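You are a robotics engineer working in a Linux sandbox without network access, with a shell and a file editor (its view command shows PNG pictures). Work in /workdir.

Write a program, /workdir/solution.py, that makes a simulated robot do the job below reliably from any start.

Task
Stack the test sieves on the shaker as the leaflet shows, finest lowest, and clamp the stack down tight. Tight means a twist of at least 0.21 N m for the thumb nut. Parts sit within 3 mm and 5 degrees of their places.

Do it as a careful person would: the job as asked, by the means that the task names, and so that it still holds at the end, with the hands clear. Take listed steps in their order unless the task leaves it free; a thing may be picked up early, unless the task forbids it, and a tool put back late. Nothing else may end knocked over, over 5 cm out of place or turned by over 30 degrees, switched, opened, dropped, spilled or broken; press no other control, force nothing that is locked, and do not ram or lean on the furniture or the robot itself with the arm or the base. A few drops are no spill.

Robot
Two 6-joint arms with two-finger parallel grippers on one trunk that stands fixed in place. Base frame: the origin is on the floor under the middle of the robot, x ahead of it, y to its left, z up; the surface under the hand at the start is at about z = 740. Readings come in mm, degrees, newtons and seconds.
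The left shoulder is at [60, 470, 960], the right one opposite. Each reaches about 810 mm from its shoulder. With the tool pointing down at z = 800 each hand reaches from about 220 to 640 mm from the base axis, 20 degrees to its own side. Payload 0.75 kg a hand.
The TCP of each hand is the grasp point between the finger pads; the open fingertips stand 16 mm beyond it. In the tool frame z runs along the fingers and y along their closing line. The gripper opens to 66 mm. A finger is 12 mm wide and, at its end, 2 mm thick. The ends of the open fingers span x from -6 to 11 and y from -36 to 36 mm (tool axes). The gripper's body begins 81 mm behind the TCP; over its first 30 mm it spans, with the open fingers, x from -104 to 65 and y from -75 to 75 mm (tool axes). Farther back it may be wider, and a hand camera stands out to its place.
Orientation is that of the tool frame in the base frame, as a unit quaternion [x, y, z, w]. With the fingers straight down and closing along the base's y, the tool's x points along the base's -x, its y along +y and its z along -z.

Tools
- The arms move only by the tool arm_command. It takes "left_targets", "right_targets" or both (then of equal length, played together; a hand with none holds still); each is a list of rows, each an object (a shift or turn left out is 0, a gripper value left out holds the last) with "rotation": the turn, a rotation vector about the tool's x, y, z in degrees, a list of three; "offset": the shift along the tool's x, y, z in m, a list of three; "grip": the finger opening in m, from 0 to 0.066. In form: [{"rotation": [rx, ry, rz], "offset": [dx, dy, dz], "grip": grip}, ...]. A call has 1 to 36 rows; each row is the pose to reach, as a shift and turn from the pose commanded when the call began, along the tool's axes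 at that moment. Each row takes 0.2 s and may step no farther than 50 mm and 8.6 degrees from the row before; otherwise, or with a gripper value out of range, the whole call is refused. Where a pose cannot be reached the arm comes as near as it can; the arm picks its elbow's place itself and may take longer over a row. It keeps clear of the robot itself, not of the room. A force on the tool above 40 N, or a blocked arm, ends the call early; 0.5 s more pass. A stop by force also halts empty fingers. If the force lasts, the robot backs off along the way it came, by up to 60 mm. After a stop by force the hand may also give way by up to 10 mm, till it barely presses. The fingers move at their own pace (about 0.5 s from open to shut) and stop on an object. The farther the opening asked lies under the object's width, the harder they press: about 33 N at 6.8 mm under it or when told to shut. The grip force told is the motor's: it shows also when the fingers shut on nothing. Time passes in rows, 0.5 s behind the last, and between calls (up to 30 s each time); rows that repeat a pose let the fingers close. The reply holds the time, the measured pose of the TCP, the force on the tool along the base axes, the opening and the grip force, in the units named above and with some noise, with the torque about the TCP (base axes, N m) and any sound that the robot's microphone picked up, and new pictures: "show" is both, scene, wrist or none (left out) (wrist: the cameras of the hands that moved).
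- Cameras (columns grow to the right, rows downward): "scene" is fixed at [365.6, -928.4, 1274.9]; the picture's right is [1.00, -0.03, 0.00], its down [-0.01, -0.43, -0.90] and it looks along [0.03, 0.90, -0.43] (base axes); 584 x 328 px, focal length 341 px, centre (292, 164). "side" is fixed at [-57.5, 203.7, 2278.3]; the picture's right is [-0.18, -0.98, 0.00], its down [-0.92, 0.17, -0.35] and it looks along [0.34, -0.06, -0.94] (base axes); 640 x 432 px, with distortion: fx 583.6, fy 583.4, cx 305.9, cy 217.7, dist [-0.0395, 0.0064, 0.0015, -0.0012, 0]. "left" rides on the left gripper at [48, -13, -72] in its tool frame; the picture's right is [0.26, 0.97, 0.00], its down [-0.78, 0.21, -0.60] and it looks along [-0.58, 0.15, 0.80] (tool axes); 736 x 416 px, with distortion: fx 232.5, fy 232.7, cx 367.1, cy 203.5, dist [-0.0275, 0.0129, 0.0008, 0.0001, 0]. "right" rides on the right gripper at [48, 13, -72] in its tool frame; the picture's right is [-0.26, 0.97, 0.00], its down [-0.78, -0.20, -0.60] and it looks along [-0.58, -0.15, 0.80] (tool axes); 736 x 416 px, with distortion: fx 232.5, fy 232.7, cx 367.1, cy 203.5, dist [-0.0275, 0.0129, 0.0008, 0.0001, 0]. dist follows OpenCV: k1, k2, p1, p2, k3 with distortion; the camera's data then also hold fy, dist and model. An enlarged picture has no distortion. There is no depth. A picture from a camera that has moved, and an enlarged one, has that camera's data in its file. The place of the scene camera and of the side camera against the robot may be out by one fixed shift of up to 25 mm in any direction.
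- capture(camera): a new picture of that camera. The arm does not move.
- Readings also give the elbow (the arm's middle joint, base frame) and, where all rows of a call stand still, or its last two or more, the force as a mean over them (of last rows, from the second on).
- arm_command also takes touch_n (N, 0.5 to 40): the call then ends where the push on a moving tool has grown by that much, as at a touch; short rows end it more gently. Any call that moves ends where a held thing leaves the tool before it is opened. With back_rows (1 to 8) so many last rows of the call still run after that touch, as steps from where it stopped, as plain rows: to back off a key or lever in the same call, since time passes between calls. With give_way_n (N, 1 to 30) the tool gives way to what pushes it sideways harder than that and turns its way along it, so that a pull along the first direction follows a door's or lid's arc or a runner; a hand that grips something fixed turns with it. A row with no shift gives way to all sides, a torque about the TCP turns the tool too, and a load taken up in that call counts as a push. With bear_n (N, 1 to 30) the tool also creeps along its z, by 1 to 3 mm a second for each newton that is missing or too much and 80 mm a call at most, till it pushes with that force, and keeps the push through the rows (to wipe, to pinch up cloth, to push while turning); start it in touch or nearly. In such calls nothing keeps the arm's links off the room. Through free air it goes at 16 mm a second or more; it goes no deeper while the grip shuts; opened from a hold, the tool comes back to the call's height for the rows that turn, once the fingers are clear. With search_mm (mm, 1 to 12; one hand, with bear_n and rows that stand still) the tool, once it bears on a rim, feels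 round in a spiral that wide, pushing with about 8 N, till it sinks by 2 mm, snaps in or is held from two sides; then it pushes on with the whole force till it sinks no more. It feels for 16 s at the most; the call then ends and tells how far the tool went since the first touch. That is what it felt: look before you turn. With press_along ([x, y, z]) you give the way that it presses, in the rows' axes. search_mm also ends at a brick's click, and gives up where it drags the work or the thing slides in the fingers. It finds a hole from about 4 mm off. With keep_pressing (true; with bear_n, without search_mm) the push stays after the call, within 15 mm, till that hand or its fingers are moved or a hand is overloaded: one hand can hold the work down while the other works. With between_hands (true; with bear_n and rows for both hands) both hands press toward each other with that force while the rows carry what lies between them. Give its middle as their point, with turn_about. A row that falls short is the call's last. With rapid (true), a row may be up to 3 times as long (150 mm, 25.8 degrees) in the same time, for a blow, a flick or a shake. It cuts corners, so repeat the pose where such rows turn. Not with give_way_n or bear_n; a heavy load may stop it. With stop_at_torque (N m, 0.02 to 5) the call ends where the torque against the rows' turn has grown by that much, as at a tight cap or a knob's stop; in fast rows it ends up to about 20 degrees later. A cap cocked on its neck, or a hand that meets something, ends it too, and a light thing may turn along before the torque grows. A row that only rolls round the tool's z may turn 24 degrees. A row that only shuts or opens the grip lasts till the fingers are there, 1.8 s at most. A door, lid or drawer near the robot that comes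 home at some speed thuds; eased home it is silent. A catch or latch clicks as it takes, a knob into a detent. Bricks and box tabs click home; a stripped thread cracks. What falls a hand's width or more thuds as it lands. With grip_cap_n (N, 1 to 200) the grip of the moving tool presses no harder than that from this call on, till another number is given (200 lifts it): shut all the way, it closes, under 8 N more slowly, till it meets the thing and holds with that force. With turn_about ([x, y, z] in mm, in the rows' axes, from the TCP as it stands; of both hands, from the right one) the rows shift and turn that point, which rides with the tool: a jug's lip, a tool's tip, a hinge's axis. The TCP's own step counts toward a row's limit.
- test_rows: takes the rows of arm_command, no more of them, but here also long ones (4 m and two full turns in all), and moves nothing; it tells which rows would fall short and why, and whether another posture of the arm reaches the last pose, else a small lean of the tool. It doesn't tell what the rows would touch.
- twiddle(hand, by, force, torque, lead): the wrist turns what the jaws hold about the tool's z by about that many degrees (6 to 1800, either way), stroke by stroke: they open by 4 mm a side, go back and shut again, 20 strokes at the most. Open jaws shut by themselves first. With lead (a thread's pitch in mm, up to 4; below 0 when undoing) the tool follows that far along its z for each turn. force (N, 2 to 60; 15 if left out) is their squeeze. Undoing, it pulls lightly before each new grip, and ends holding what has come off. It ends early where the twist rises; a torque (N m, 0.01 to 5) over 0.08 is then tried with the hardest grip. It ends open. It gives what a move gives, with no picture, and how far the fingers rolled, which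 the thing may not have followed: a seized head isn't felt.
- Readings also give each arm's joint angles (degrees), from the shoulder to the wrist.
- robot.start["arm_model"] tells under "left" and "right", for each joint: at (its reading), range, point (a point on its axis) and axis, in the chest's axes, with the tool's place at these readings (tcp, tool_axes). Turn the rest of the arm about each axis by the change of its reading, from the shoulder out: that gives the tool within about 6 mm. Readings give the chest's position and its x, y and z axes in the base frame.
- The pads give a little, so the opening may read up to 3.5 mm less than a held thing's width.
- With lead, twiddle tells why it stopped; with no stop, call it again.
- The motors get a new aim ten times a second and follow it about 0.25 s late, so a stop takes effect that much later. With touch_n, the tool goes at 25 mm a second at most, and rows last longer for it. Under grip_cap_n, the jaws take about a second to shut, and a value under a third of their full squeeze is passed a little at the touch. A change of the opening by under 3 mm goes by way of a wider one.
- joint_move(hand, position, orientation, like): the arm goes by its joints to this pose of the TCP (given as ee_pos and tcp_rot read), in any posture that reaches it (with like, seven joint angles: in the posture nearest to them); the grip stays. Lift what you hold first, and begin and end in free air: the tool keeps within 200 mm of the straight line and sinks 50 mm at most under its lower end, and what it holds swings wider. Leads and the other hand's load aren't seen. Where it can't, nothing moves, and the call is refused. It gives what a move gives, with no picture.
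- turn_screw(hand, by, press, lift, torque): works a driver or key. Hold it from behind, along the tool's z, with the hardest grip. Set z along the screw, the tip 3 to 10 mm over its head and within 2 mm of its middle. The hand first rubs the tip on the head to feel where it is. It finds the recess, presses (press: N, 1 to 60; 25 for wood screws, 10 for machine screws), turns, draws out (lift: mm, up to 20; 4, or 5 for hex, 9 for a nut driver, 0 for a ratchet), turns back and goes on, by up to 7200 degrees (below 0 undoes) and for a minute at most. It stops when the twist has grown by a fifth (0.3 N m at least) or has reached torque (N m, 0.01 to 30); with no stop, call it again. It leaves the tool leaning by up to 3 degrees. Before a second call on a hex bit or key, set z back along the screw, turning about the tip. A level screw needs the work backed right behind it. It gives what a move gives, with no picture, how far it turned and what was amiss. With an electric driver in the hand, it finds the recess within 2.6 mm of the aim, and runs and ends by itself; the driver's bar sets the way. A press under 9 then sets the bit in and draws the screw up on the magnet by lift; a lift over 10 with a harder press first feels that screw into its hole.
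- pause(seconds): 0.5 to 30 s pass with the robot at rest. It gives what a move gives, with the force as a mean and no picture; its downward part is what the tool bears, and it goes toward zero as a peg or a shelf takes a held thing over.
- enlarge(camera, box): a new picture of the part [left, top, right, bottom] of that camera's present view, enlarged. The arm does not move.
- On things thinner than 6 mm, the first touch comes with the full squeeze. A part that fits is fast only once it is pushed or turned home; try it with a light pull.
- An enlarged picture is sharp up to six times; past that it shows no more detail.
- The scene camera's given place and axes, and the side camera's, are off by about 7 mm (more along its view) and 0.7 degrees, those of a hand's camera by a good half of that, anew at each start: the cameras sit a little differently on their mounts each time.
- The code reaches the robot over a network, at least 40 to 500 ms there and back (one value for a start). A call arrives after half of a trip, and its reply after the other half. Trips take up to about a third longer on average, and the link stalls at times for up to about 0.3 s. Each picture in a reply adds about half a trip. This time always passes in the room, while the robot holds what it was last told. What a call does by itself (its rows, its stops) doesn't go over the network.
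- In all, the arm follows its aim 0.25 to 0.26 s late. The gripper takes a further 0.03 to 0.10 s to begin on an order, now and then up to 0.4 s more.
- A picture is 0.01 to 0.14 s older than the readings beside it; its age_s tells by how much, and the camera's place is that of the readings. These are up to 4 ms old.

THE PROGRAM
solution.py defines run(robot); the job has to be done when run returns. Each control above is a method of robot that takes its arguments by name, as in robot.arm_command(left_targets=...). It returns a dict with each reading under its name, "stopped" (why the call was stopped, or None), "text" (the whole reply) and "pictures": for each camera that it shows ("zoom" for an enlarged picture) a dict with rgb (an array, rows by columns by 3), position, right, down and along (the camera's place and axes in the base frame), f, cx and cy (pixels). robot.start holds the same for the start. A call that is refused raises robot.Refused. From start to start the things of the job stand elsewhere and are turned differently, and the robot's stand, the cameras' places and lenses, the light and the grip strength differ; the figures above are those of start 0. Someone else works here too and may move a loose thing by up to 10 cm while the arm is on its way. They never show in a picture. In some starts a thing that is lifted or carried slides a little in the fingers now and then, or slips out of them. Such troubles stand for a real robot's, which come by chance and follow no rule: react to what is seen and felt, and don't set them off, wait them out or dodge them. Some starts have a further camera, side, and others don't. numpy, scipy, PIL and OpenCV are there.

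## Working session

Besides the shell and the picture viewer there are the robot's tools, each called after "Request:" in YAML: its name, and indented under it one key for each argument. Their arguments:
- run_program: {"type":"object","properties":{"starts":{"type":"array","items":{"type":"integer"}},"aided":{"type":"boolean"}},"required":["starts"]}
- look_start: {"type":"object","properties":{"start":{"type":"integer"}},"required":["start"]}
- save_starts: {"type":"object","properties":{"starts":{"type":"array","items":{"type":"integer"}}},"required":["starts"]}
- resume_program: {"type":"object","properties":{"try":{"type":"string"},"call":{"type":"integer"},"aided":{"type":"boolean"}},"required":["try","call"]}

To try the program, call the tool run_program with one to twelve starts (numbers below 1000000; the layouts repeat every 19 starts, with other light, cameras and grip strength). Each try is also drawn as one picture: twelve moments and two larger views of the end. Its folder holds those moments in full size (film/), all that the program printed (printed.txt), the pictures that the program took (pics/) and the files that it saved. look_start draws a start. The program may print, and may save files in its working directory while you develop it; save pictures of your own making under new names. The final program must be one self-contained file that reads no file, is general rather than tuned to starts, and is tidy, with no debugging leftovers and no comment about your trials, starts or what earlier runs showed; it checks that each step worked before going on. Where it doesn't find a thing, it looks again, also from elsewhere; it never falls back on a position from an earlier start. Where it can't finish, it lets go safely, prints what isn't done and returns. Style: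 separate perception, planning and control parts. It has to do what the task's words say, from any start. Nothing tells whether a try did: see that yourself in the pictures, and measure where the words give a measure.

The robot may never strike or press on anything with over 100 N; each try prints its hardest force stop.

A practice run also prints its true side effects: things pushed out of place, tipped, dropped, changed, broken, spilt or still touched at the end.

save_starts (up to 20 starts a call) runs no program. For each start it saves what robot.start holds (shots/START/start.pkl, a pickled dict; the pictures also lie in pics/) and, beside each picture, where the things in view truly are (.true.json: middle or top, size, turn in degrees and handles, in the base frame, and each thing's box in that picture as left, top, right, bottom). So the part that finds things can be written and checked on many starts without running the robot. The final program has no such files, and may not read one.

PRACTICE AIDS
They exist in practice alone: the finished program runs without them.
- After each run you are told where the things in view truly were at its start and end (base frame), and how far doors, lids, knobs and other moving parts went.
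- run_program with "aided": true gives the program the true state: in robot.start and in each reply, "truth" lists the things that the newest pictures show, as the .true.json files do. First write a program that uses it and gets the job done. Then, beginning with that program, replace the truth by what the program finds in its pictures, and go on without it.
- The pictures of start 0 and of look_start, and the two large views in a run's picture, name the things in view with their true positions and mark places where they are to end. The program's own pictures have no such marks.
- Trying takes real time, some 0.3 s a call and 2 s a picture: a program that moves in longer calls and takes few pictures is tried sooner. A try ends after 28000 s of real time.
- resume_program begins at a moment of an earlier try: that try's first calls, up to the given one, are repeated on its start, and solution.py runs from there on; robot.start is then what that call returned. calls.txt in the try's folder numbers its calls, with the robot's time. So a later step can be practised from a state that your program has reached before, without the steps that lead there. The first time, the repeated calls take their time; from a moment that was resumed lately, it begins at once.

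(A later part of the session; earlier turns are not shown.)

Request:
run_program:
  starts: [0]

```text
start 0: the program ran to its end; ended at 42 s after 60 calls; force stops 0; side effects: none; picture: runs/004_start0/film.png
truly, at the start (base frame, mm): catch pan middle [408.0, 396.0, 752.0], turned 129.0 degrees; test sieve middle [492.0, -106.0, 752.0], turned -23.0 degrees; test sieve middle [334.0, 263.0, 752.0], turned -137.0 degrees; test sieve middle [561.0, -237.0, 752.0], turned 145.0 degrees; test sieve middle [585.0, 254.0, 752.0], turned -15.0 degrees; test sieve middle [380.0, -232.0, 752.0], turned 4.0 degrees; test sieve middle [461.0, 272.0, 752.0], turned -30.0 degrees; test sieve middle [341.0, 77.0, 752.0], turned -62.0 degrees; sieve cover middle [550.0, 438.0, 753.0], turned 21.0 degrees; clamp yoke middle [444.0, -385.0, 747.0], turned 144.0 degrees; thumb nut middle [621.0, 72.0, 749.0], turned -150.0 degrees; thumb nut middle [302.0, -266.0, 749.0], turned -118.0 degrees
truly, at the end (base frame, mm): catch pan middle [408.0, 396.0, 752.0], turned 129.0 degrees; test sieve middle [492.0, -106.0, 752.0], turned -23.0 degrees; test sieve middle [334.0, 263.0, 752.0], turned -137.0 degrees; test sieve middle [561.0, -237.0, 752.0], turned 145.0 degrees; test sieve middle [585.0, 254.0, 752.0], turned -15.0 degrees; test sieve middle [380.0, -232.0, 752.0], turned 4.0 degrees; test sieve middle [461.0, 272.0, 752.0], turned -30.0 degrees; test sieve middle [341.0, 77.0, 752.0], turned -62.0 degrees; sieve cover middle [550.0, 438.0, 753.0], turned 21.0 degrees; clamp yoke middle [444.0, -385.0, 747.0], turned 144.0 degrees; thumb nut middle [621.0, 72.0, 749.0], turned -150.0 degrees; thumb nut middle [302.0, -266.0, 749.0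], turned -118.0 degrees; sieve leaflet middle [810.0, 441.0, 873.0], turned -101.0 degrees
left t 2.3 err [ 0.4 -1.6 -2.1] [-0.34  0.34  0.23] F [6.3, -3.2, 3.9] w 66.0 None
right t 4.2 err [0.8 1.6 5.1] [ 0.57 -0.34 -0.34] F [0.7, 1.5, 1.9] w 66.2 None
right t 5.0 err [-0.6  0.7 -0.1] [0.34 0.11 0.23] F [1.4, 0.8, 3.4] w 66.2 None
right t 7.2 err [-0.1 -0.4 -1.6] [-0.34  0.42 -0.06] F [0.7, 0.8, 2.5] w 66.2 None
right t 8.0 err [ 0.8 -0.7 -2.8] [-0.34 -0.04 -0.06] F [2.7, 3.9, 1.1] w 66.2 None
right t 9.6 err [1.7 1.  4.3] [ 0.66  0.08 -0.1 ] F [1.5, 0.9, 3.0] w 66.2 None
right t 10.4 err [ 1.5 -1.4  0.2] [ 0.15 -0.65 -0.06] F [0.2, 0.3, 2.7] w 66.2 None
right t 12.6 err [-5.1 -0.7 -3.9] [-0.57  0.34  0.34] F [-5.5, -3.7, 1.6] w 66.2 None
right t 13.4 err [-1.7  0.6 -0.7] [ 0.11  0.34 -0.11] F [-6.2, -2.9, -0.1] w 66.2 None
right t 14.8 err [ 6.8 -1.7 -2.5] [0.   0.23 0.23] F [4.9, 3.0, -4.5] w 66.2 None
right t 15.5 err [-1.1 -0.2  0.4] [0.11 0.   0.23] F [5.4, 3.0, -4.3] w 66.2 None
right t 17.7 err [-7.2  1.3  2.6] [ 0.4  -0.25  0.45] F [-6.9, -1.5, 0.8] w 66.2 None
right t 18.5 err [-0.5  2.   0.6] [ 0.18 -0.18 -0.38] F [-7.5, -1.4, 0.9] w 66.2 None
right t 22.0 err [ 7.8 -3.6 -2.9] [-0.92  0.11 -0.8 ] F [-5.1, -7.8, -3.9] w 66.2 None
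right t 24.0 err [-3.8  1.  -2. ] [-0.61  0.09  0.41] F [-4.3, -13.6, 1.0] w 66.2 None
right t 24.8 err [-2.3  3.1 -0.6] [-0.07 -0.38  0.22] F [-2.2, -3.2, 1.0] w 66.2 None
right t 26.6 err [-12.4   0.  -48.9] [ 0.   -0.28  0.  ] F [1.2, 3.6, 0.9] w 66.2 None
right t 27.5 err [-11.7  -1.6 -49.9] [-0.4   0.2   0.12] F [1.9, 7.3, -1.5] w 66.2 None
right t 28.7 err [-120.2   -2.9  -91.8] [ -0.35 -34.33   0.7 ] F [5.0, 13.4, 0.4] w 66.2 None
right t 29.5 err [-119.5   -4.9  -77.2] [  0.7  -34.3   -0.12] F [-2.7, -6.3, 0.5] w 66.2 None
right t 32.7 err [ 1.8 -2.6 -3. ] [ 0.11  0.   -0.34] F [5.8, 6.3, 2.3] w 66.2 None
left t 35.0 err [ 2.3 -1.1  5.8] [-0.57 -0.46 -0.11] F [-2.8, -0.2, 1.7] w 66.0 None
left t 35.8 err [3.3 0.5 0.7] [-0.11 -0.34 -0.34] F [0.9, 0.1, 2.6] w 66.0 None
left t 38.0 err [-8.7 -8.1 -2. ] [0.06 6.76 0.51] F [4.4, -1.6, -0.7] w 66.0 None
left t 38.9 err [-7.3 -7.7 -1. ] [0.32 5.7  0.12] F [3.9, -2.1, -1.7] w 66.0 None
left t 39.9 err [-97.7  -8.2 -21.2] [  0.23 -34.3   -0.35] F [2.0, -0.2, -0.4] w 66.0 None
left t 40.7 err [-98.9  -7.2 -22.3] [  0.23 -33.83  -0.35] F [-3.4, 0.8, 0.3] w 66.0 None
left t 41.8 err [  57.8   34.5 -174.4] [  0.58 -32.63   0.58] F [0.4, 0.8, -2.1] w 66.0 None
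```

```bash
cd /workdir; d=$(ls -d runs/* | tail -1); cat > tmp/showlog.py <<'E'
import sys,pickle,cv2,numpy as np
L=pickle.load(open(sys.argv[1]+'/log.pkl','rb')); n=int(sys.argv[2]); sc=float(sys.argv[3]); idx=eval(sys.argv[4]) if len(sys.argv)>4 else range(len(L))
ims=[]
for i in idx:
    im=cv2.resize(L[i]['rgb'][:,:,::-1],(int(736*sc),int(416*sc)),interpolation=cv2.INTER_AREA if sc<1 else cv2.INTER_CUBIC); cv2.putText(im,f"{i} {L[i]['name']}",(3,14),0,0.5,(0,255,255),1); ims.append(im)
while len(ims)%n: ims.append(ims[0]*0)
cv2.imwrite('tmp/a.png',np.vstack([np.hstack(ims[i:i+n]) for i in range(0,len(ims),n)]))
E
python3 tmp/showlog.py $d 5 0.53
```

```text
(no output)
```

View /workdir/tmp/a.png

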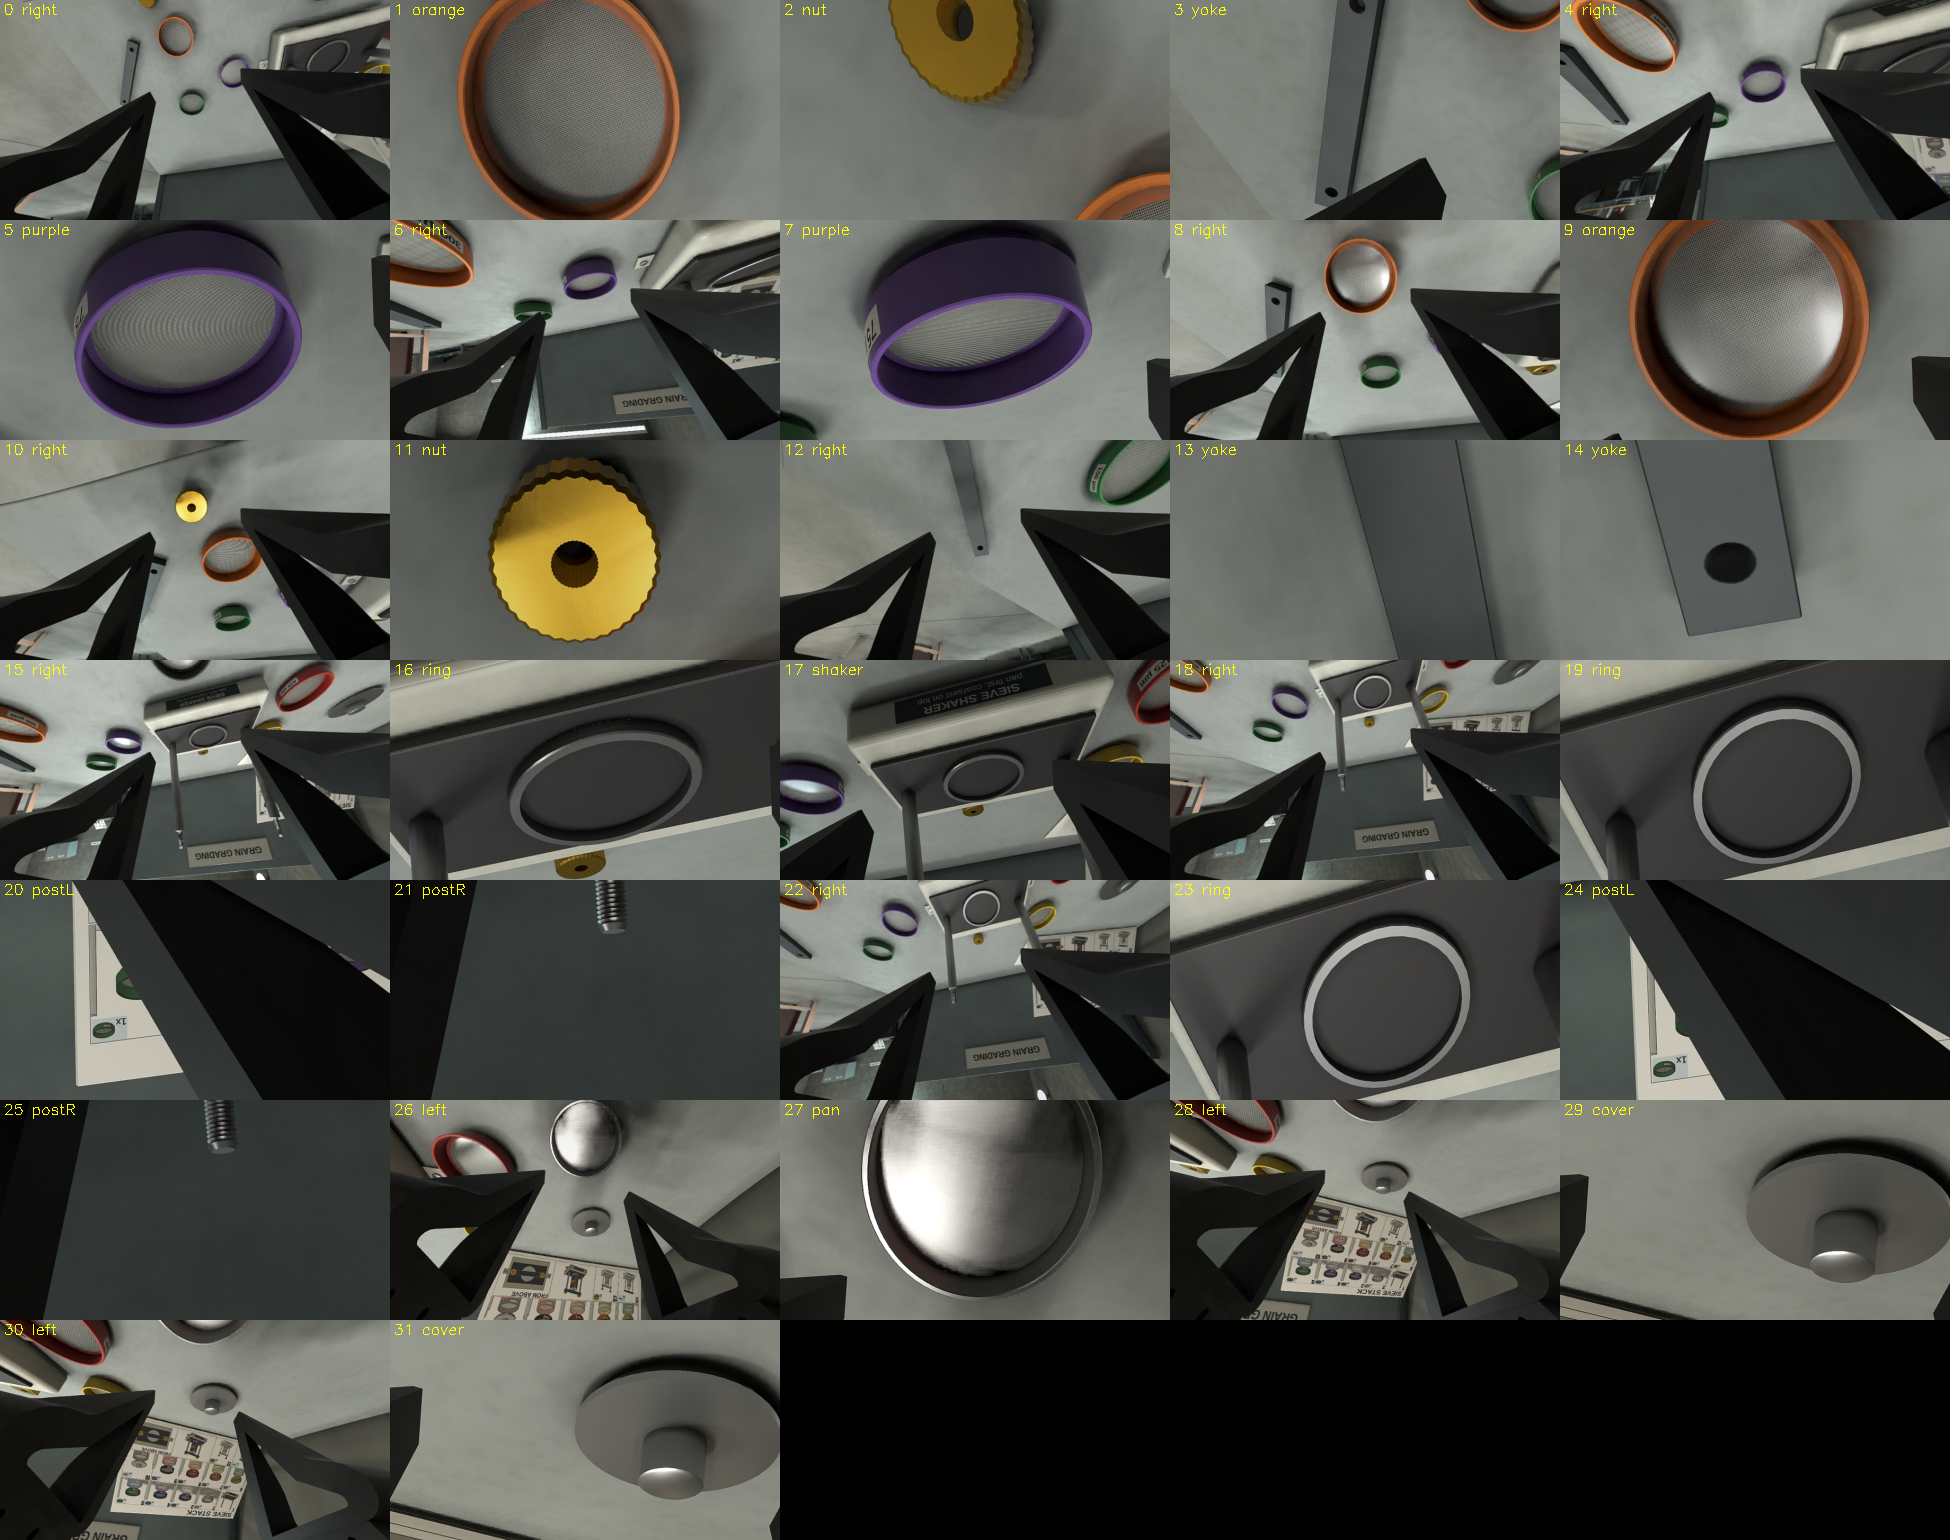

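```bash
cd /workdir; python3 tmp/showlog.py runs/004_start0 2 1 "[7,5,9,16,29,27]"; python3 - <<'E'
import cv2,numpy as np
a=cv2.imread('tmp/a.png'); cv2.imwrite('tmp/a.png',((a/255.)**0.6*255).astype(np.uint8))
E
grep -n "short" -r runs/004_start0/calls.txt | head
```

```text
(no output)
```

View /workdir/tmp/a.png

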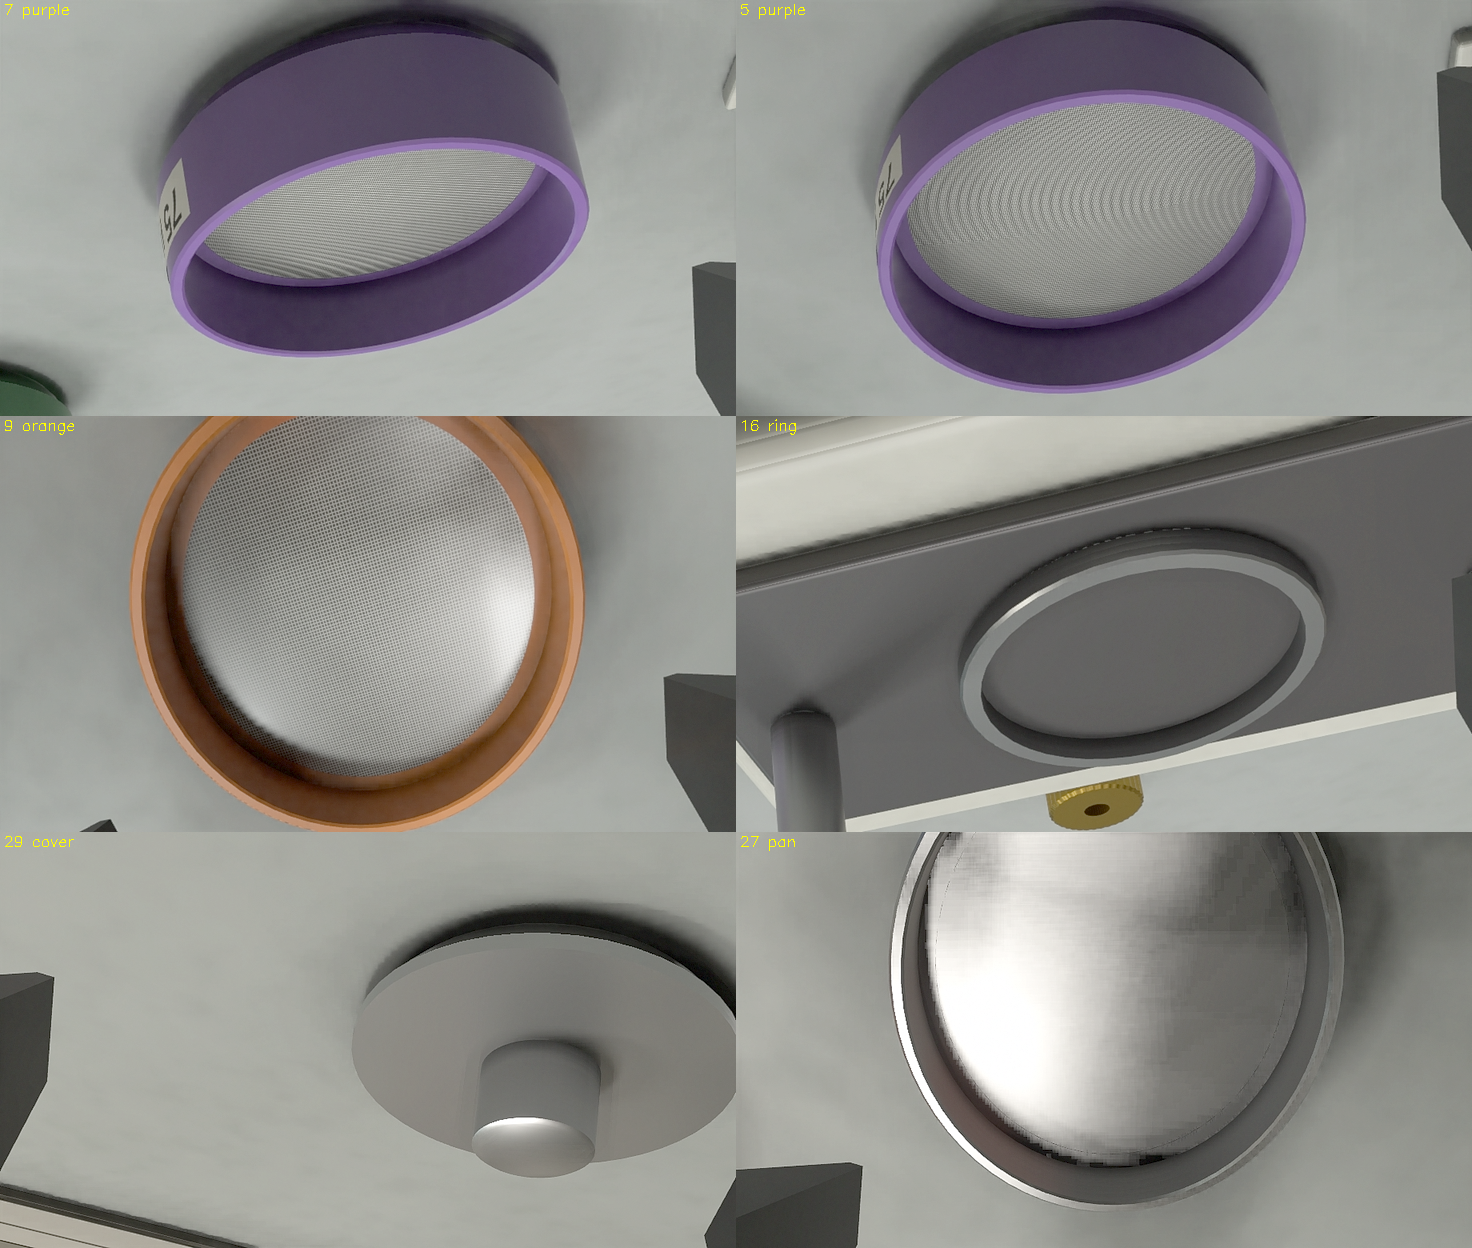

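```bash
cd /workdir; cat > dev/off.py <<'E'
"""offline measuring helpers"""
import numpy as np, cv2, pickle, json
from scipy.spatial.transform import Rotation as Rot
from scipy.ndimage import gaussian_filter1d
np.set_printoptions(precision=2,suppress=True,linewidth=200)
def se3(x):
    T=np.eye(4); T[:3,:3]=Rot.from_rotvec(x[3:6],degrees=True).as_matrix(); T[:3,3]=x[:3]; return T
def ap(T,P): return P@T[:3,:3].T+T[:3,3]
inv=np.linalg.inv
class V:
    def __init__(s,p):
        s.p=p; s.rgb=p['rgb']; s.T=np.eye(4); s.T[:3,:3]=Rot.from_matrix(np.c_[p['right'],p['down'],p['along']]).as_matrix(); s.T[:3,3]=p['position']
        s.L=np.sqrt(s.rgb.astype(np.float32)+8)*16; s.H,s.W=s.rgb.shape[:2]
    def proj(s,X):
        p=s.p; z=np.maximum(X[...,2],1); x=X[...,0]/z; y=X[...,1]/z
        if 'dist' in p:
            k1,k2,p1,p2,k3=p['dist']; r=x*x+y*y; k=1+k1*r+k2*r*r+k3*r**3
            x,y=x*k+2*p1*x*y+p2*(r+2*x*x),y*k+p1*(r+2*y*y)+2*p2*x*y
        return np.stack([p['f']*x+p['cx']-.5,p.get('fy',p['f'])*y+p['cy']-.5],-1)
    def ray(s,u):
        p=s.p; u=np.atleast_2d(np.array(u,float))+.5
        K=np.array([[p['f'],0,p['cx']],[0,p.get('fy',p['f']),p['cy']],[0,0,1]])
        x=cv2.undistortPoints(u[:,None],K,np.array(p.get('dist',np.zeros(5)),float))[:,0]
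        return np.c_[x,np.ones(len(x))]
    def prof(s,uv,n,w,sig=1.0):
        t=np.c_[-n[:,1],n[:,0]]; a=np.arange(-w-4,w+5); acc=0
        for b in (-2,-1,0,1,2):
            q=(uv[:,None]+a[None,:,None]*n[:,None]+b*t[:,None]).astype(np.float32)
            acc=acc+cv2.remap(s.L,q[...,0],q[...,1],cv2.INTER_LINEAR,borderMode=cv2.BORDER_REPLICATE)
        d=gaussian_filter1d(acc/5,sig,axis=1,order=1)
        return np.linalg.norm(d,axis=-1)[:,3:-3]
    def snap(s,uv,n,sg,sig=1.0):
        w=int(np.ceil(2.5*sg)); g=s.prof(uv,n,w,sig); c=g[:,1:-1]
        pk=(c>=g[:,:-2])&(c>g[:,2:])&(c>1.2)
        off=np.arange(-w,w+1)+0.5*(g[:,:-2]-g[:,2:])/np.minimum(g[:,:-2]-2*c+g[:,2:],-1e-6)*pk
        sc=pk*c/(c+4)*np.exp(-0.5*(off/sg)**2); k=sc.argmax(1); i=np.arange(len(k))
        return off[i,k],sc[i,k]
def circ(r,z,n=90,c=(0,0)):
    a=np.arange(n)*2*np.pi/n; return np.c_[c[0]+r*np.cos(a),c[1]+r*np.sin(a),0*a+z],np.c_[-np.sin(a),np.cos(a),0*a]
def seg(a,b,n=20):
    a=np.array(a,float); b=np.array(b,float); t=(np.arange(n)+.5)/n
    return a+t[:,None]*(b-a),np.tile((b-a)/np.linalg.norm(b-a),(n,1))
def fit(x,fun,sigs,prior=None,x0=None):
    """fun(x)-> list of (view,Pcam,Tcam,visible)"""
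    x=np.array(x,float); x0=x.copy() if x0 is None else x0; pr=np.zeros(len(x))+1e-6 if prior is None else 1/np.array(prior,float)**2
    for sg in sigs:
        M=[]
        for v,P,Tn,vis in fun(x):
            uv=v.proj(P); d=v.proj(P+0.1*Tn)-uv; d/=np.linalg.norm(d,axis=1)[:,None]+1e-9; n=np.c_[d[:,1],-d[:,0]]
            ok=vis&(uv[:,0]>3)&(uv[:,0]<v.W-4)&(uv[:,1]>3)&(uv[:,1]<v.H-4)&(P[:,2]>5)
            o,sc=v.snap(uv,n,sg); M.append((uv+o[:,None]*n,n,sc*ok,ok))
        res=lambda x:np.concatenate([((v.proj(P)-m[0])*m[1]).sum(1) for (v,P,_,_),m in zip(fun(x),M)])
        w0=np.concatenate([m[2] for m in M]); r=res(x)
        J=np.array([(res(x+e*1e-3)-r)/1e-3 for e in np.eye(len(x))]).T; dx=0*x
        for it in range(4):
            w=w0/(1+((r+J@dx)/max(.5,sg/3))**2)
            H=J.T@(J*w[:,None])+np.diag(pr); dx=-np.linalg.solve(H,J.T@(w*r)+pr*(x-x0))
        x=x+dx
    ok=np.concatenate([m[3] for m in M])
    return x,(w0[ok]>0.2).mean(),np.sqrt((w*r*r).sum()/w.sum()),np.sqrt(np.diag(np.linalg.inv(H)))
def draw(items,name='tmp/a.png',n=2,sc=1,gamma=0.7):
    ims={}
    for v,P,_,vis in items:
        if id(v) not in ims: ims[id(v)]=cv2.resize(((v.rgb[:,:,::-1]/255.)**gamma*255).astype(np.uint8),None,fx=sc,fy=sc,interpolation=cv2.INTER_CUBIC)
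        for u in (v.proj(P)[vis&(P[:,2]>5)]+.5)*sc-.5:
            if abs(u).max()<1e4: cv2.circle(ims[id(v)],(int(round(u[0])),int(round(u[1]))),1,(0,0,255),-1)
    L=list(ims.values()); h=max(i.shape[0] for i in L); w=max(i.shape[1] for i in L)
    L=[cv2.copyMakeBorder(i,0,h-i.shape[0],0,w-i.shape[1],0) for i in L]
    while len(L)%n: L.append(L[0]*0)
    cv2.imwrite(name,np.vstack([np.hstack(L[i:i+n]) for i in range(0,len(L),n)]))
def through(P,eye,r,z):
    t=(z-P[:,2])/(eye[2]-P[:,2]); q=P[:,:2]+t[:,None]*(eye[:2]-P[:,:2]); return np.linalg.norm(q,axis=1)<r
def facing(P,eye): return ((eye[:2]-P[:,:2])*P[:,:2]).sum(1)>0
E
cat > tmp/g1.py <<'E'
import sys; sys.path.insert(0,'dev')
from off import *
L=pickle.load(open('runs/004_start0/log.pkl','rb'))
vs=[V(L[i]) for i in (7,5,9,1)]
C=[]
for v,u in zip(vs,[(380,247),(356,242),(357,185),(338,195)]):
    d=v.T[:3,:3]@v.ray(u)[0]; C.append(v.T[:3,3]+d*(764-v.T[2,3])/d[2])
def model(T,v,d):
    eye=inv(T)[:3,3]; ri,rm,zm,zs,ch=d; out=[]
    a=circ(ri,0); out.append((a,np.ones(90,bool)))
    a=circ(38.5,-ch); out.append((a,~facing(a[0],eye)))
    a=circ(rm,zm); out.append((a,through(a[0],eye,ri-.5,0)))
    a=circ(38.5,zs); out.append((a,facing(a[0],eye)))
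    return [(v,ap(T,a[0]),a[1]@T[:3,:3].T,vis) for a,vis in out]
def fun(x):
    o=[]
    for i,v in enumerate(vs): o+=model(inv(v.T)@se3(np.r_[C[i],0,0,0]+np.r_[x[5*i:5*i+5],0]),v,x[20:])
    return o
x=np.r_[np.zeros(20),36,33,-18,-19,.5]
x,*q=fit(x,fun,[15,12,10,8,6,5,4,3,2,2,1.5,1.5,1,1],prior=[10,10,10,3,3]*4+[.01]*5); print(x,q)
x,*q=fit(x,fun,[6,5,4,3,2,2,1.5,1.5,1,1],prior=[10,10,10,3,3]*4+[1]*5); print(x,q,C)
draw(fun(x))
# profile hough
ims=[]
for i,v in enumerate(vs[:3]):
    T=inv(v.T)@se3(np.r_[C[i],0,0,0]+np.r_[x[5*i:5*i+5],0]); eye=inv(T)[:3,3]
    E=np.zeros((150,60))
    for iz in range(150):
        for ir in range(60):
            r,z=28+ir*.2,2-iz*.2
            P,Tn=circ(r,z,120); vis=through(P,eye,35.5,0) if z<-2 and iz>=0 else np.ones(120,bool)
            for k,vis in enumerate((vis,facing(P,eye)&~through(P,eye,38.5,0)&~through(P,eye,38.5,-19) if z<-19.5 else facing(P,eye))):
                if vis.sum()<12: continue
                X=ap(T,P[vis]); uv=v.proj(X); d=v.proj(X+.1*Tn[vis]@T[:3,:3].T)-uv; d/=np.linalg.norm(d,axis=1)[:,None]
                if k==0 and z>-19.9 or k==1 and z<-19.9: g=v.prof(uv,np.c_[d[:,1],-d[:,0]],0)[:,1]; E[iz,ir]=np.mean(g/(g+4))
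    im=cv2.resize(cv2.applyColorMap((E*300).clip(0,255).astype(np.uint8),cv2.COLORMAP_JET),None,fx=5,fy=5,interpolation=0)
    for r in range(28,40,2): cv2.putText(im,str(r),((r-28)*25,10),0,.35,(255,255,255)); cv2.line(im,((r-28)*25+2,0),((r-28)*25+2,749),(90,90,90))
    for z in range(0,-28,-2): cv2.putText(im,str(z),(0,(2-z)*25),0,.35,(255,255,255)); cv2.line(im,(0,(2-z)*25+2),(299,(2-z)*25+2),(90,90,90))
    ims.append(im)
a=cv2.imread('tmp/a.png'); a=cv2.resize(a,(int(a.shape[1]*750/a.shape[0]),750))
cv2.imwrite('tmp/a.png',np.hstack([a]+ims[:2]))
E
python3 tmp/g1.py
```

```text
[  0.19  -0.7    3.09   0.39  -1.76  -0.34  -1.01   4.06   1.64  -2.94   0.23   0.05  -0.72  -3.49   2.62   0.77   1.07   6.09  -0.19   0.07  36.    33.   -18.   -19.     0.5 ] [np.float64(0.5752314814814815), np.float64(0.41633979237440505), array([0.23, 0.07, 0.12, 0.1 , 0.08, 0.17, 0.05, 0.17, 0.15, 0.13, 0.14, 0.1 , 0.18, 0.33, 0.44, 0.09, 0.07, 0.31, 0.27, 0.31, 0.01, 0.01, 0.01, 0.01, 0.01])]
[  0.79  -0.7    2.83   0.31  -1.85  -0.8   -1.15   4.87   1.87  -3.21   0.56  -0.3   -0.51  -2.72   3.4    0.62   1.02   6.83   0.03  -0.08  36.04  32.96 -18.18 -19.23   1.13] [np.float64(0.6057803468208093), np.float64(0.40997126457302707), array([0.32, 0.07, 0.16, 0.1 , 0.09, 0.26, 0.05, 0.24, 0.13, 0.14, 0.15, 0.09, 0.24, 0.33, 0.44, 0.1 , 0.1 , 0.47, 0.29, 0.33, 0.06, 0.06, 0.11, 0.16, 0.08])] [array([ 483.3 , -104.63,  764.  ]), array([ 487.21, -108.86,  764.  ]), array([ 372.18, -231.59,  764.  ]), array([ 374.11, -234.97,  764.  ])]
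```

View /workdir/tmp/a.png

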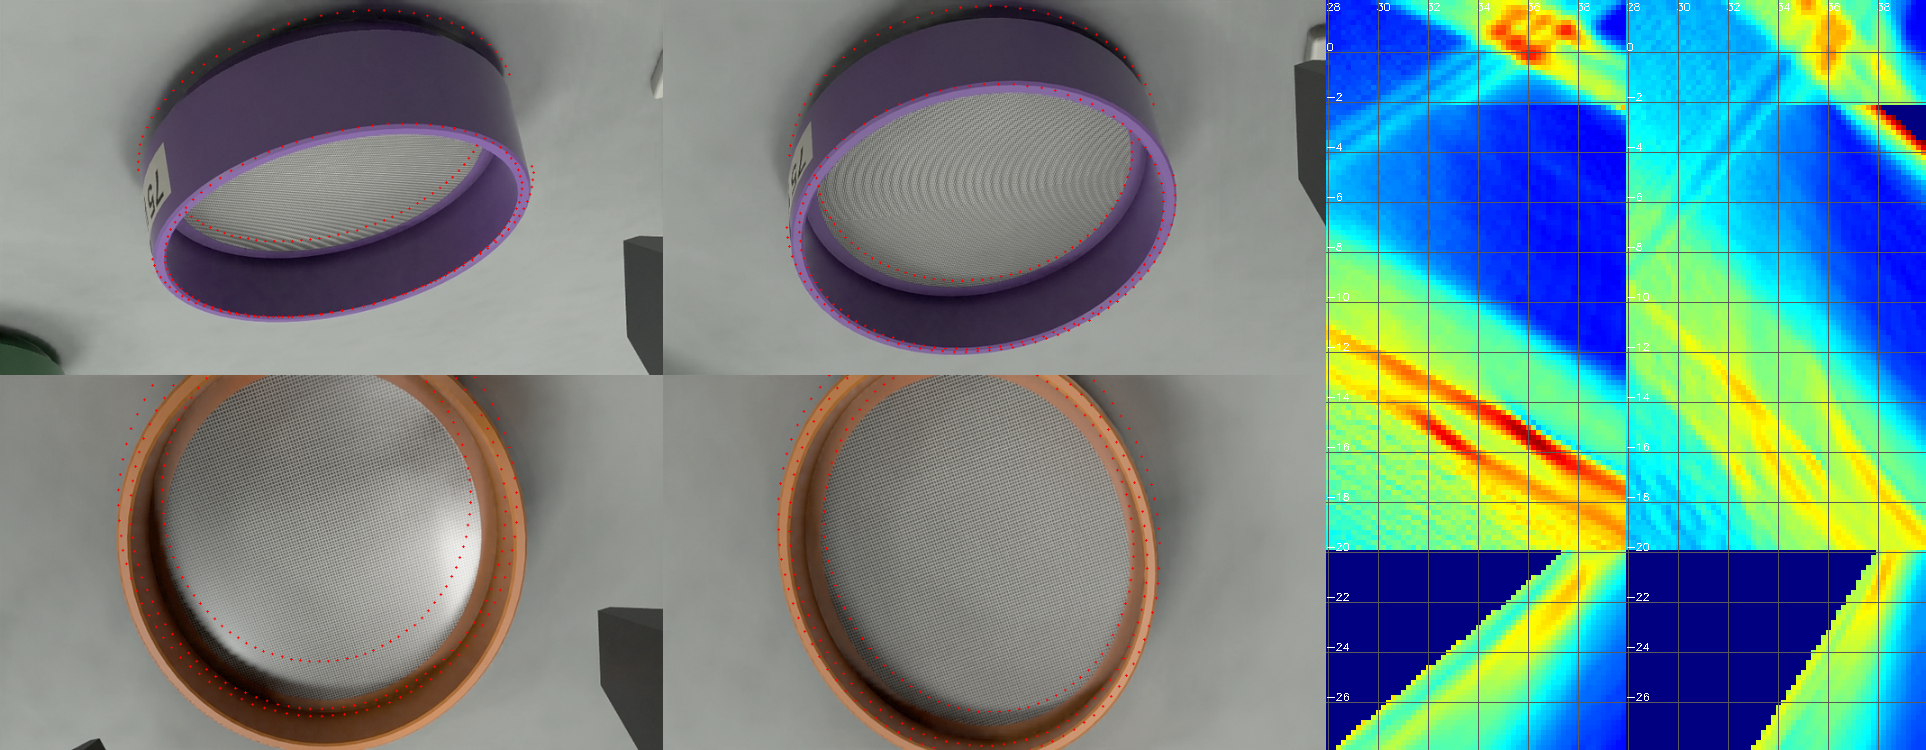

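```bash
cd /workdir; cat >> dev/off.py <<'E'
from scipy.optimize import least_squares
def curve_dist(v,P,pts):
    """signed px distance of pts to the projected closed polyline P (camera coords)"""
    u=v.proj(P); pts=np.array(pts,float); k=np.linalg.norm(pts[:,None]-u[None],axis=2).argmin(1)
    d=u[(k+1)%len(u)]-u[k-1]; d/=np.linalg.norm(d,axis=1)[:,None]
    return (pts-u[k])[:,0]*d[:,1]-(pts-u[k])[:,1]*d[:,0]
E
cat > tmp/g1.py <<'E'
import sys; sys.path.insert(0,'dev')
from off import *
L=pickle.load(open('runs/004_start0/log.pkl','rb'))
vs=[V(L[i]) for i in (7,5,9)]
C=[[483,-105,767],[487,-109,768],[372,-231,764]]
pts=[dict(inner=[(183,290),(290,351),(574,203),(460,149),(205,238),(535,161)],outer=[(285,357),(588,205),(171,292)],mesh=[(325,278),(201,246),(534,166),(450,245)],sh=[(445,33),(550,75),(210,110)],sp=[(440,16)]),
 dict(inner=[(156,268),(330,386),(557,215),(390,103),(175,207)],outer=[(328,393),(569,218),(143,270)],mesh=[(318,317),(519,175),(175,225)],sh=[(375,19),(530,95)],sp=[(380,8)]),
 dict(inner=[(142,182),(571,185),(360,407)],outer=[(131,182),(584,185)],mesh=[(182,175),(535,180),(355,360)])]
def Ts(x): return [inv(v.T)@se3(np.r_[C[i],0,0,0]+np.r_[x[5*i:5*i+5],0]) for i,v in enumerate(vs)]
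RO=38.25
def res(x):
    ri,rm,zm,zs,ch=x[15:]; o=[]
    D=dict(inner=(ri,0),outer=(RO,-ch),mesh=(rm,zm),sh=(RO,zs))
    for v,T,p in zip(vs,Ts(x),pts):
        for k in D:
            if k in p: o+=list(curve_dist(v,ap(T,circ(*D[k],2000)[0]),p[k]))
    return np.r_[o,(ch-.5)*2]
x=least_squares(res,np.r_[np.zeros(15),36,33,-16,-18,.5],diff_step=None,loss='soft_l1').x; print(x,res(x))
def model(T,v,d):
    eye=inv(T)[:3,3]; ri,rm,zm,zs,ch=d; out=[]
    a=circ(ri,0); out.append((a,np.ones(90,bool)))
    a=circ(RO,-ch); out.append((a,np.ones(90,bool)))
    a=circ(rm,zm); out.append((a,through(a[0],eye,ri-.5,0)))
    a=circ(RO,zs); out.append((a,facing(a[0],eye)))
    return [(v,ap(T,a[0]),a[1]@T[:3,:3].T,vis) for a,vis in out]
def fun(x): return sum([model(T,v,x[15:]) for T,v in zip(Ts(x),vs)],[])
x,*q=fit(x,fun,[2,2,1.5,1.5,1,1,1,1,1],prior=[10,10,10,3,3]*3+[1]*5); print(x,q)
for i in (0,1):
  for z in (-22,-23,-24):
    print('spigot r at',z,least_squares(lambda r:curve_dist(vs[i],ap(Ts(x)[i],circ(r[0],z,2000)[0]),pts[i]['sp']),[35]).x)
draw(fun(x)[:8],sc=1.2)
E
python3 tmp/g1.py
```

```text
[  2.73  -0.84  -0.07   0.15  -0.51   0.83  -0.45   0.73  -0.87  -0.47   3.75  -1.26   6.37  -1.25  -2.17  36.13  32.84 -15.46 -17.81  -0.18] [ 0.26  0.71  0.96  0.59 -1.94 -1.   -0.44  0.15  0.02  0.67 -1.43 -0.34 -0.53 -0.19 -0.55  4.   -0.06 -0.5  -0.16  0.3   0.64 -0.59  0.31 -1.08  1.    0.24  2.58 -1.1   0.27 -0.79  0.08  0.05  1.45
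  0.08 -0.33 -0.26 -0.06 -1.37]
[  4.    -0.89  -0.84   0.81  -0.92   0.92  -0.62   0.53  -0.47  -0.62   4.5   -1.46   6.49  -1.04  -0.75  36.08  32.72 -15.43 -18.01  -0.5 ] [np.float64(0.9543624161073826), np.float64(0.27704517916301713), array([0.18, 0.03, 0.09, 0.05, 0.05, 0.14, 0.04, 0.14, 0.08, 0.08, 0.07, 0.06, 0.12, 0.21, 0.26, 0.03, 0.04, 0.07, 0.06, 0.03])]
spigot r at -22 [37.1]
spigot r at -23 [36.02]
spigot r at -24 [34.95]
spigot r at -22 [37.64]
spigot r at -23 [36.96]
spigot r at -24 [36.28]
```

View /workdir/tmp/a.png

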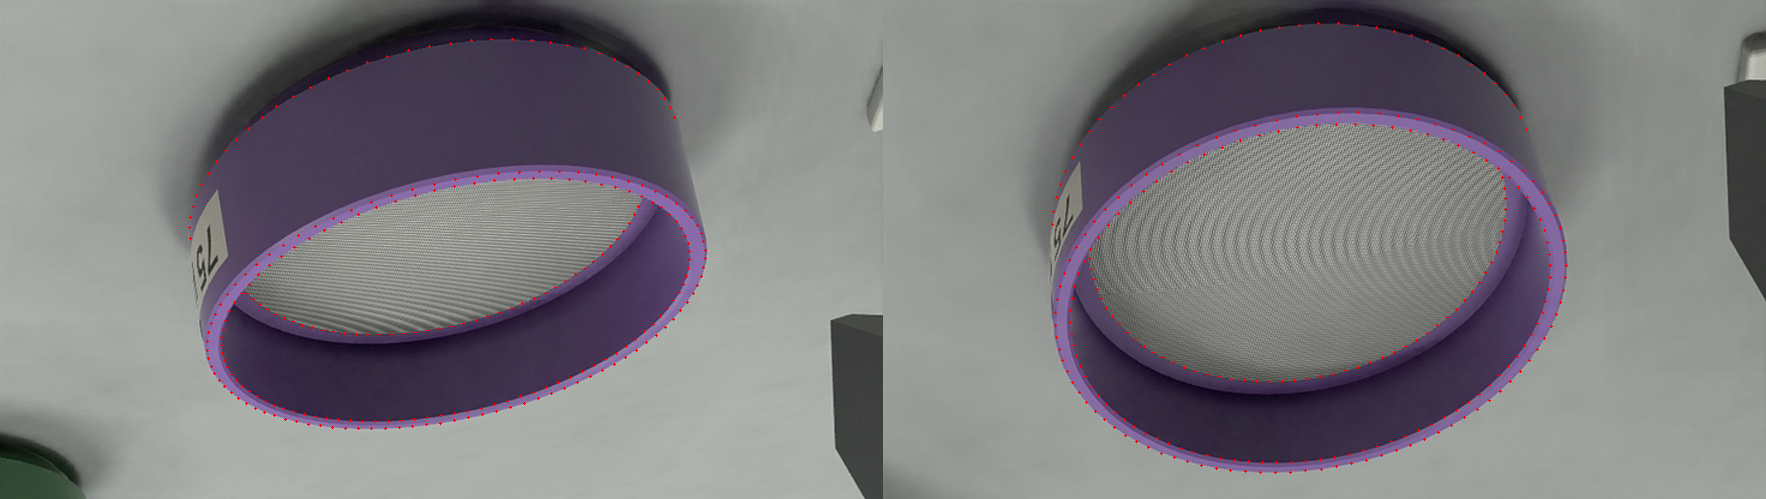

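```bash
cd /workdir; python3 - <<'E'
import pickle,cv2,numpy as np
L=pickle.load(open('runs/004_start0/log.pkl','rb'))
cr=[(7,540,170),(7,155,250),(7,400,120),(7,270,315),(5,530,180),(5,350,80),(5,300,355),(9,120,160),(9,540,160),(27,145,110),(27,560,110),(27,340,330)]
ims=[]
for i,x,y in cr:
    a=L[i]['rgb'][y:y+60,x:x+60,::-1].astype(float); a=((a/a.max())**.8*255).astype(np.uint8)
    ims.append(cv2.resize(a,None,fx=4,fy=4,interpolation=cv2.INTER_CUBIC))
cv2.imwrite('tmp/a.png',np.vstack([np.hstack(ims[:6]),np.hstack(ims[6:])]))
E
```

```text
(no output)
```

View /workdir/tmp/a.png

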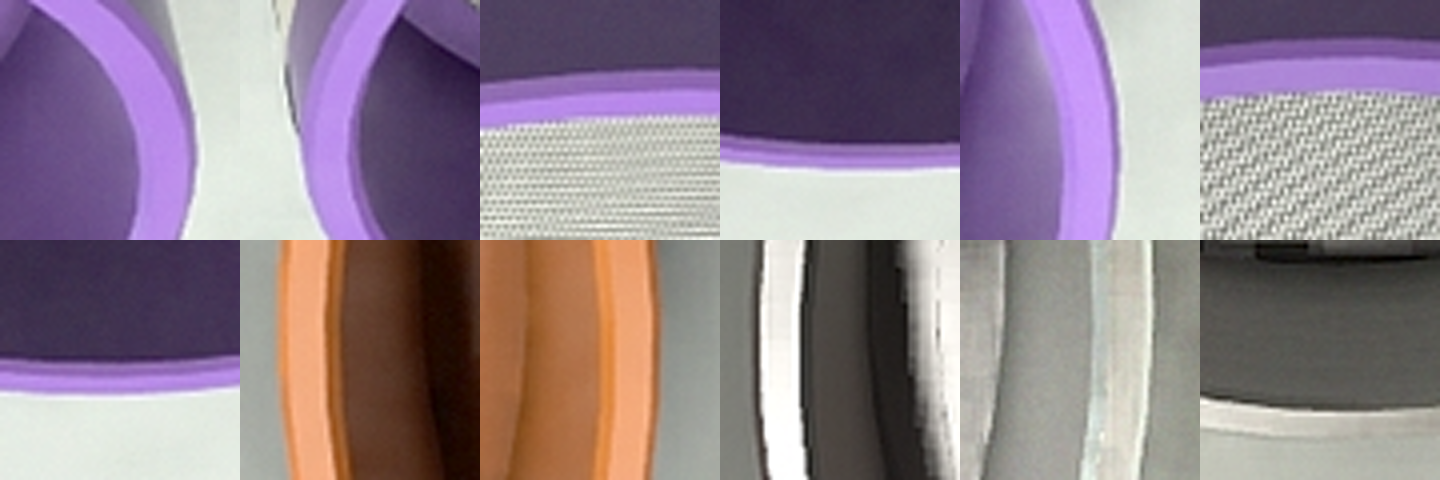

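```bash
cd /workdir; cat >> dev/off.py <<'E'
def sieve(T,v,n=60,d=(36,33,-15.7,-18,.45,38.5)):
    eye=inv(T)[:3,3]; ri,rm,zm,zs,ch,RO=d; out=[]
    for r,s in ((ri,-1),(RO,1)):
        lo,Tn=circ(r,-ch,n); hi,_=circ(r-s*ch,0,n); nr=np.c_[s*lo[:,:2]/r,np.ones(n)]
        out.append((np.where((((eye-lo)*nr).sum(1)>0)[:,None],lo,hi),Tn,np.ones(n,bool)))
    a=circ(rm,zm,n); out.append((*a,through(a[0],eye,ri-.5,0)))
    a=circ(RO,zs,n); out.append((*a,facing(a[0],eye)))
    return [(v,ap(T,P),Tn@T[:3,:3].T,vis) for P,Tn,vis in out]
def truth(s):
    import glob; T={}
    for f in glob.glob(f'shots/{s}/pics/*.true.json'):
        for t in json.load(open(f))['things']: T[(t['name'],tuple(t['centre']))]=t
    return list(T.values())
E
cat > tmp/g2.py <<'E'
import sys; sys.path.insert(0,'dev')
from off import *
L=pickle.load(open('runs/003_start0/log.pkl','rb'))
print([(i,p['name']) for i,p in enumerate(L)])
v=V(L[10]); 
M=pickle.load(open('runs/004_start0/log.pkl','rb'))
ims=[cv2.resize(L[10]['rgb'][60:400,100:520],None,fx=2.2,fy=2.2,interpolation=2),cv2.resize(M[17]['rgb'],None,fx=1.2,fy=1.2,interpolation=2)]
ims[1]=cv2.copyMakeBorder(ims[1],0,ims[0].shape[0]-ims[1].shape[0],0,0,0)
a=np.hstack(ims)[:,:,::-1]; cv2.imwrite('tmp/a.png',((a/255.)**.7*255).astype(np.uint8)); print(ims[0].shape)
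E
python3 tmp/g2.py
```

```text
[(0, 'scene0'), (1, 'side0'), (2, 'right'), (3, 'scene90'), (4, 'side90'), (5, 'right'), (6, 'scene90c'), (7, 'scene90cc'), (8, 'right'), (9, 'scene0cc'), (10, 'shaker'), (11, 'shaker')]
(748, 924, 3)
```

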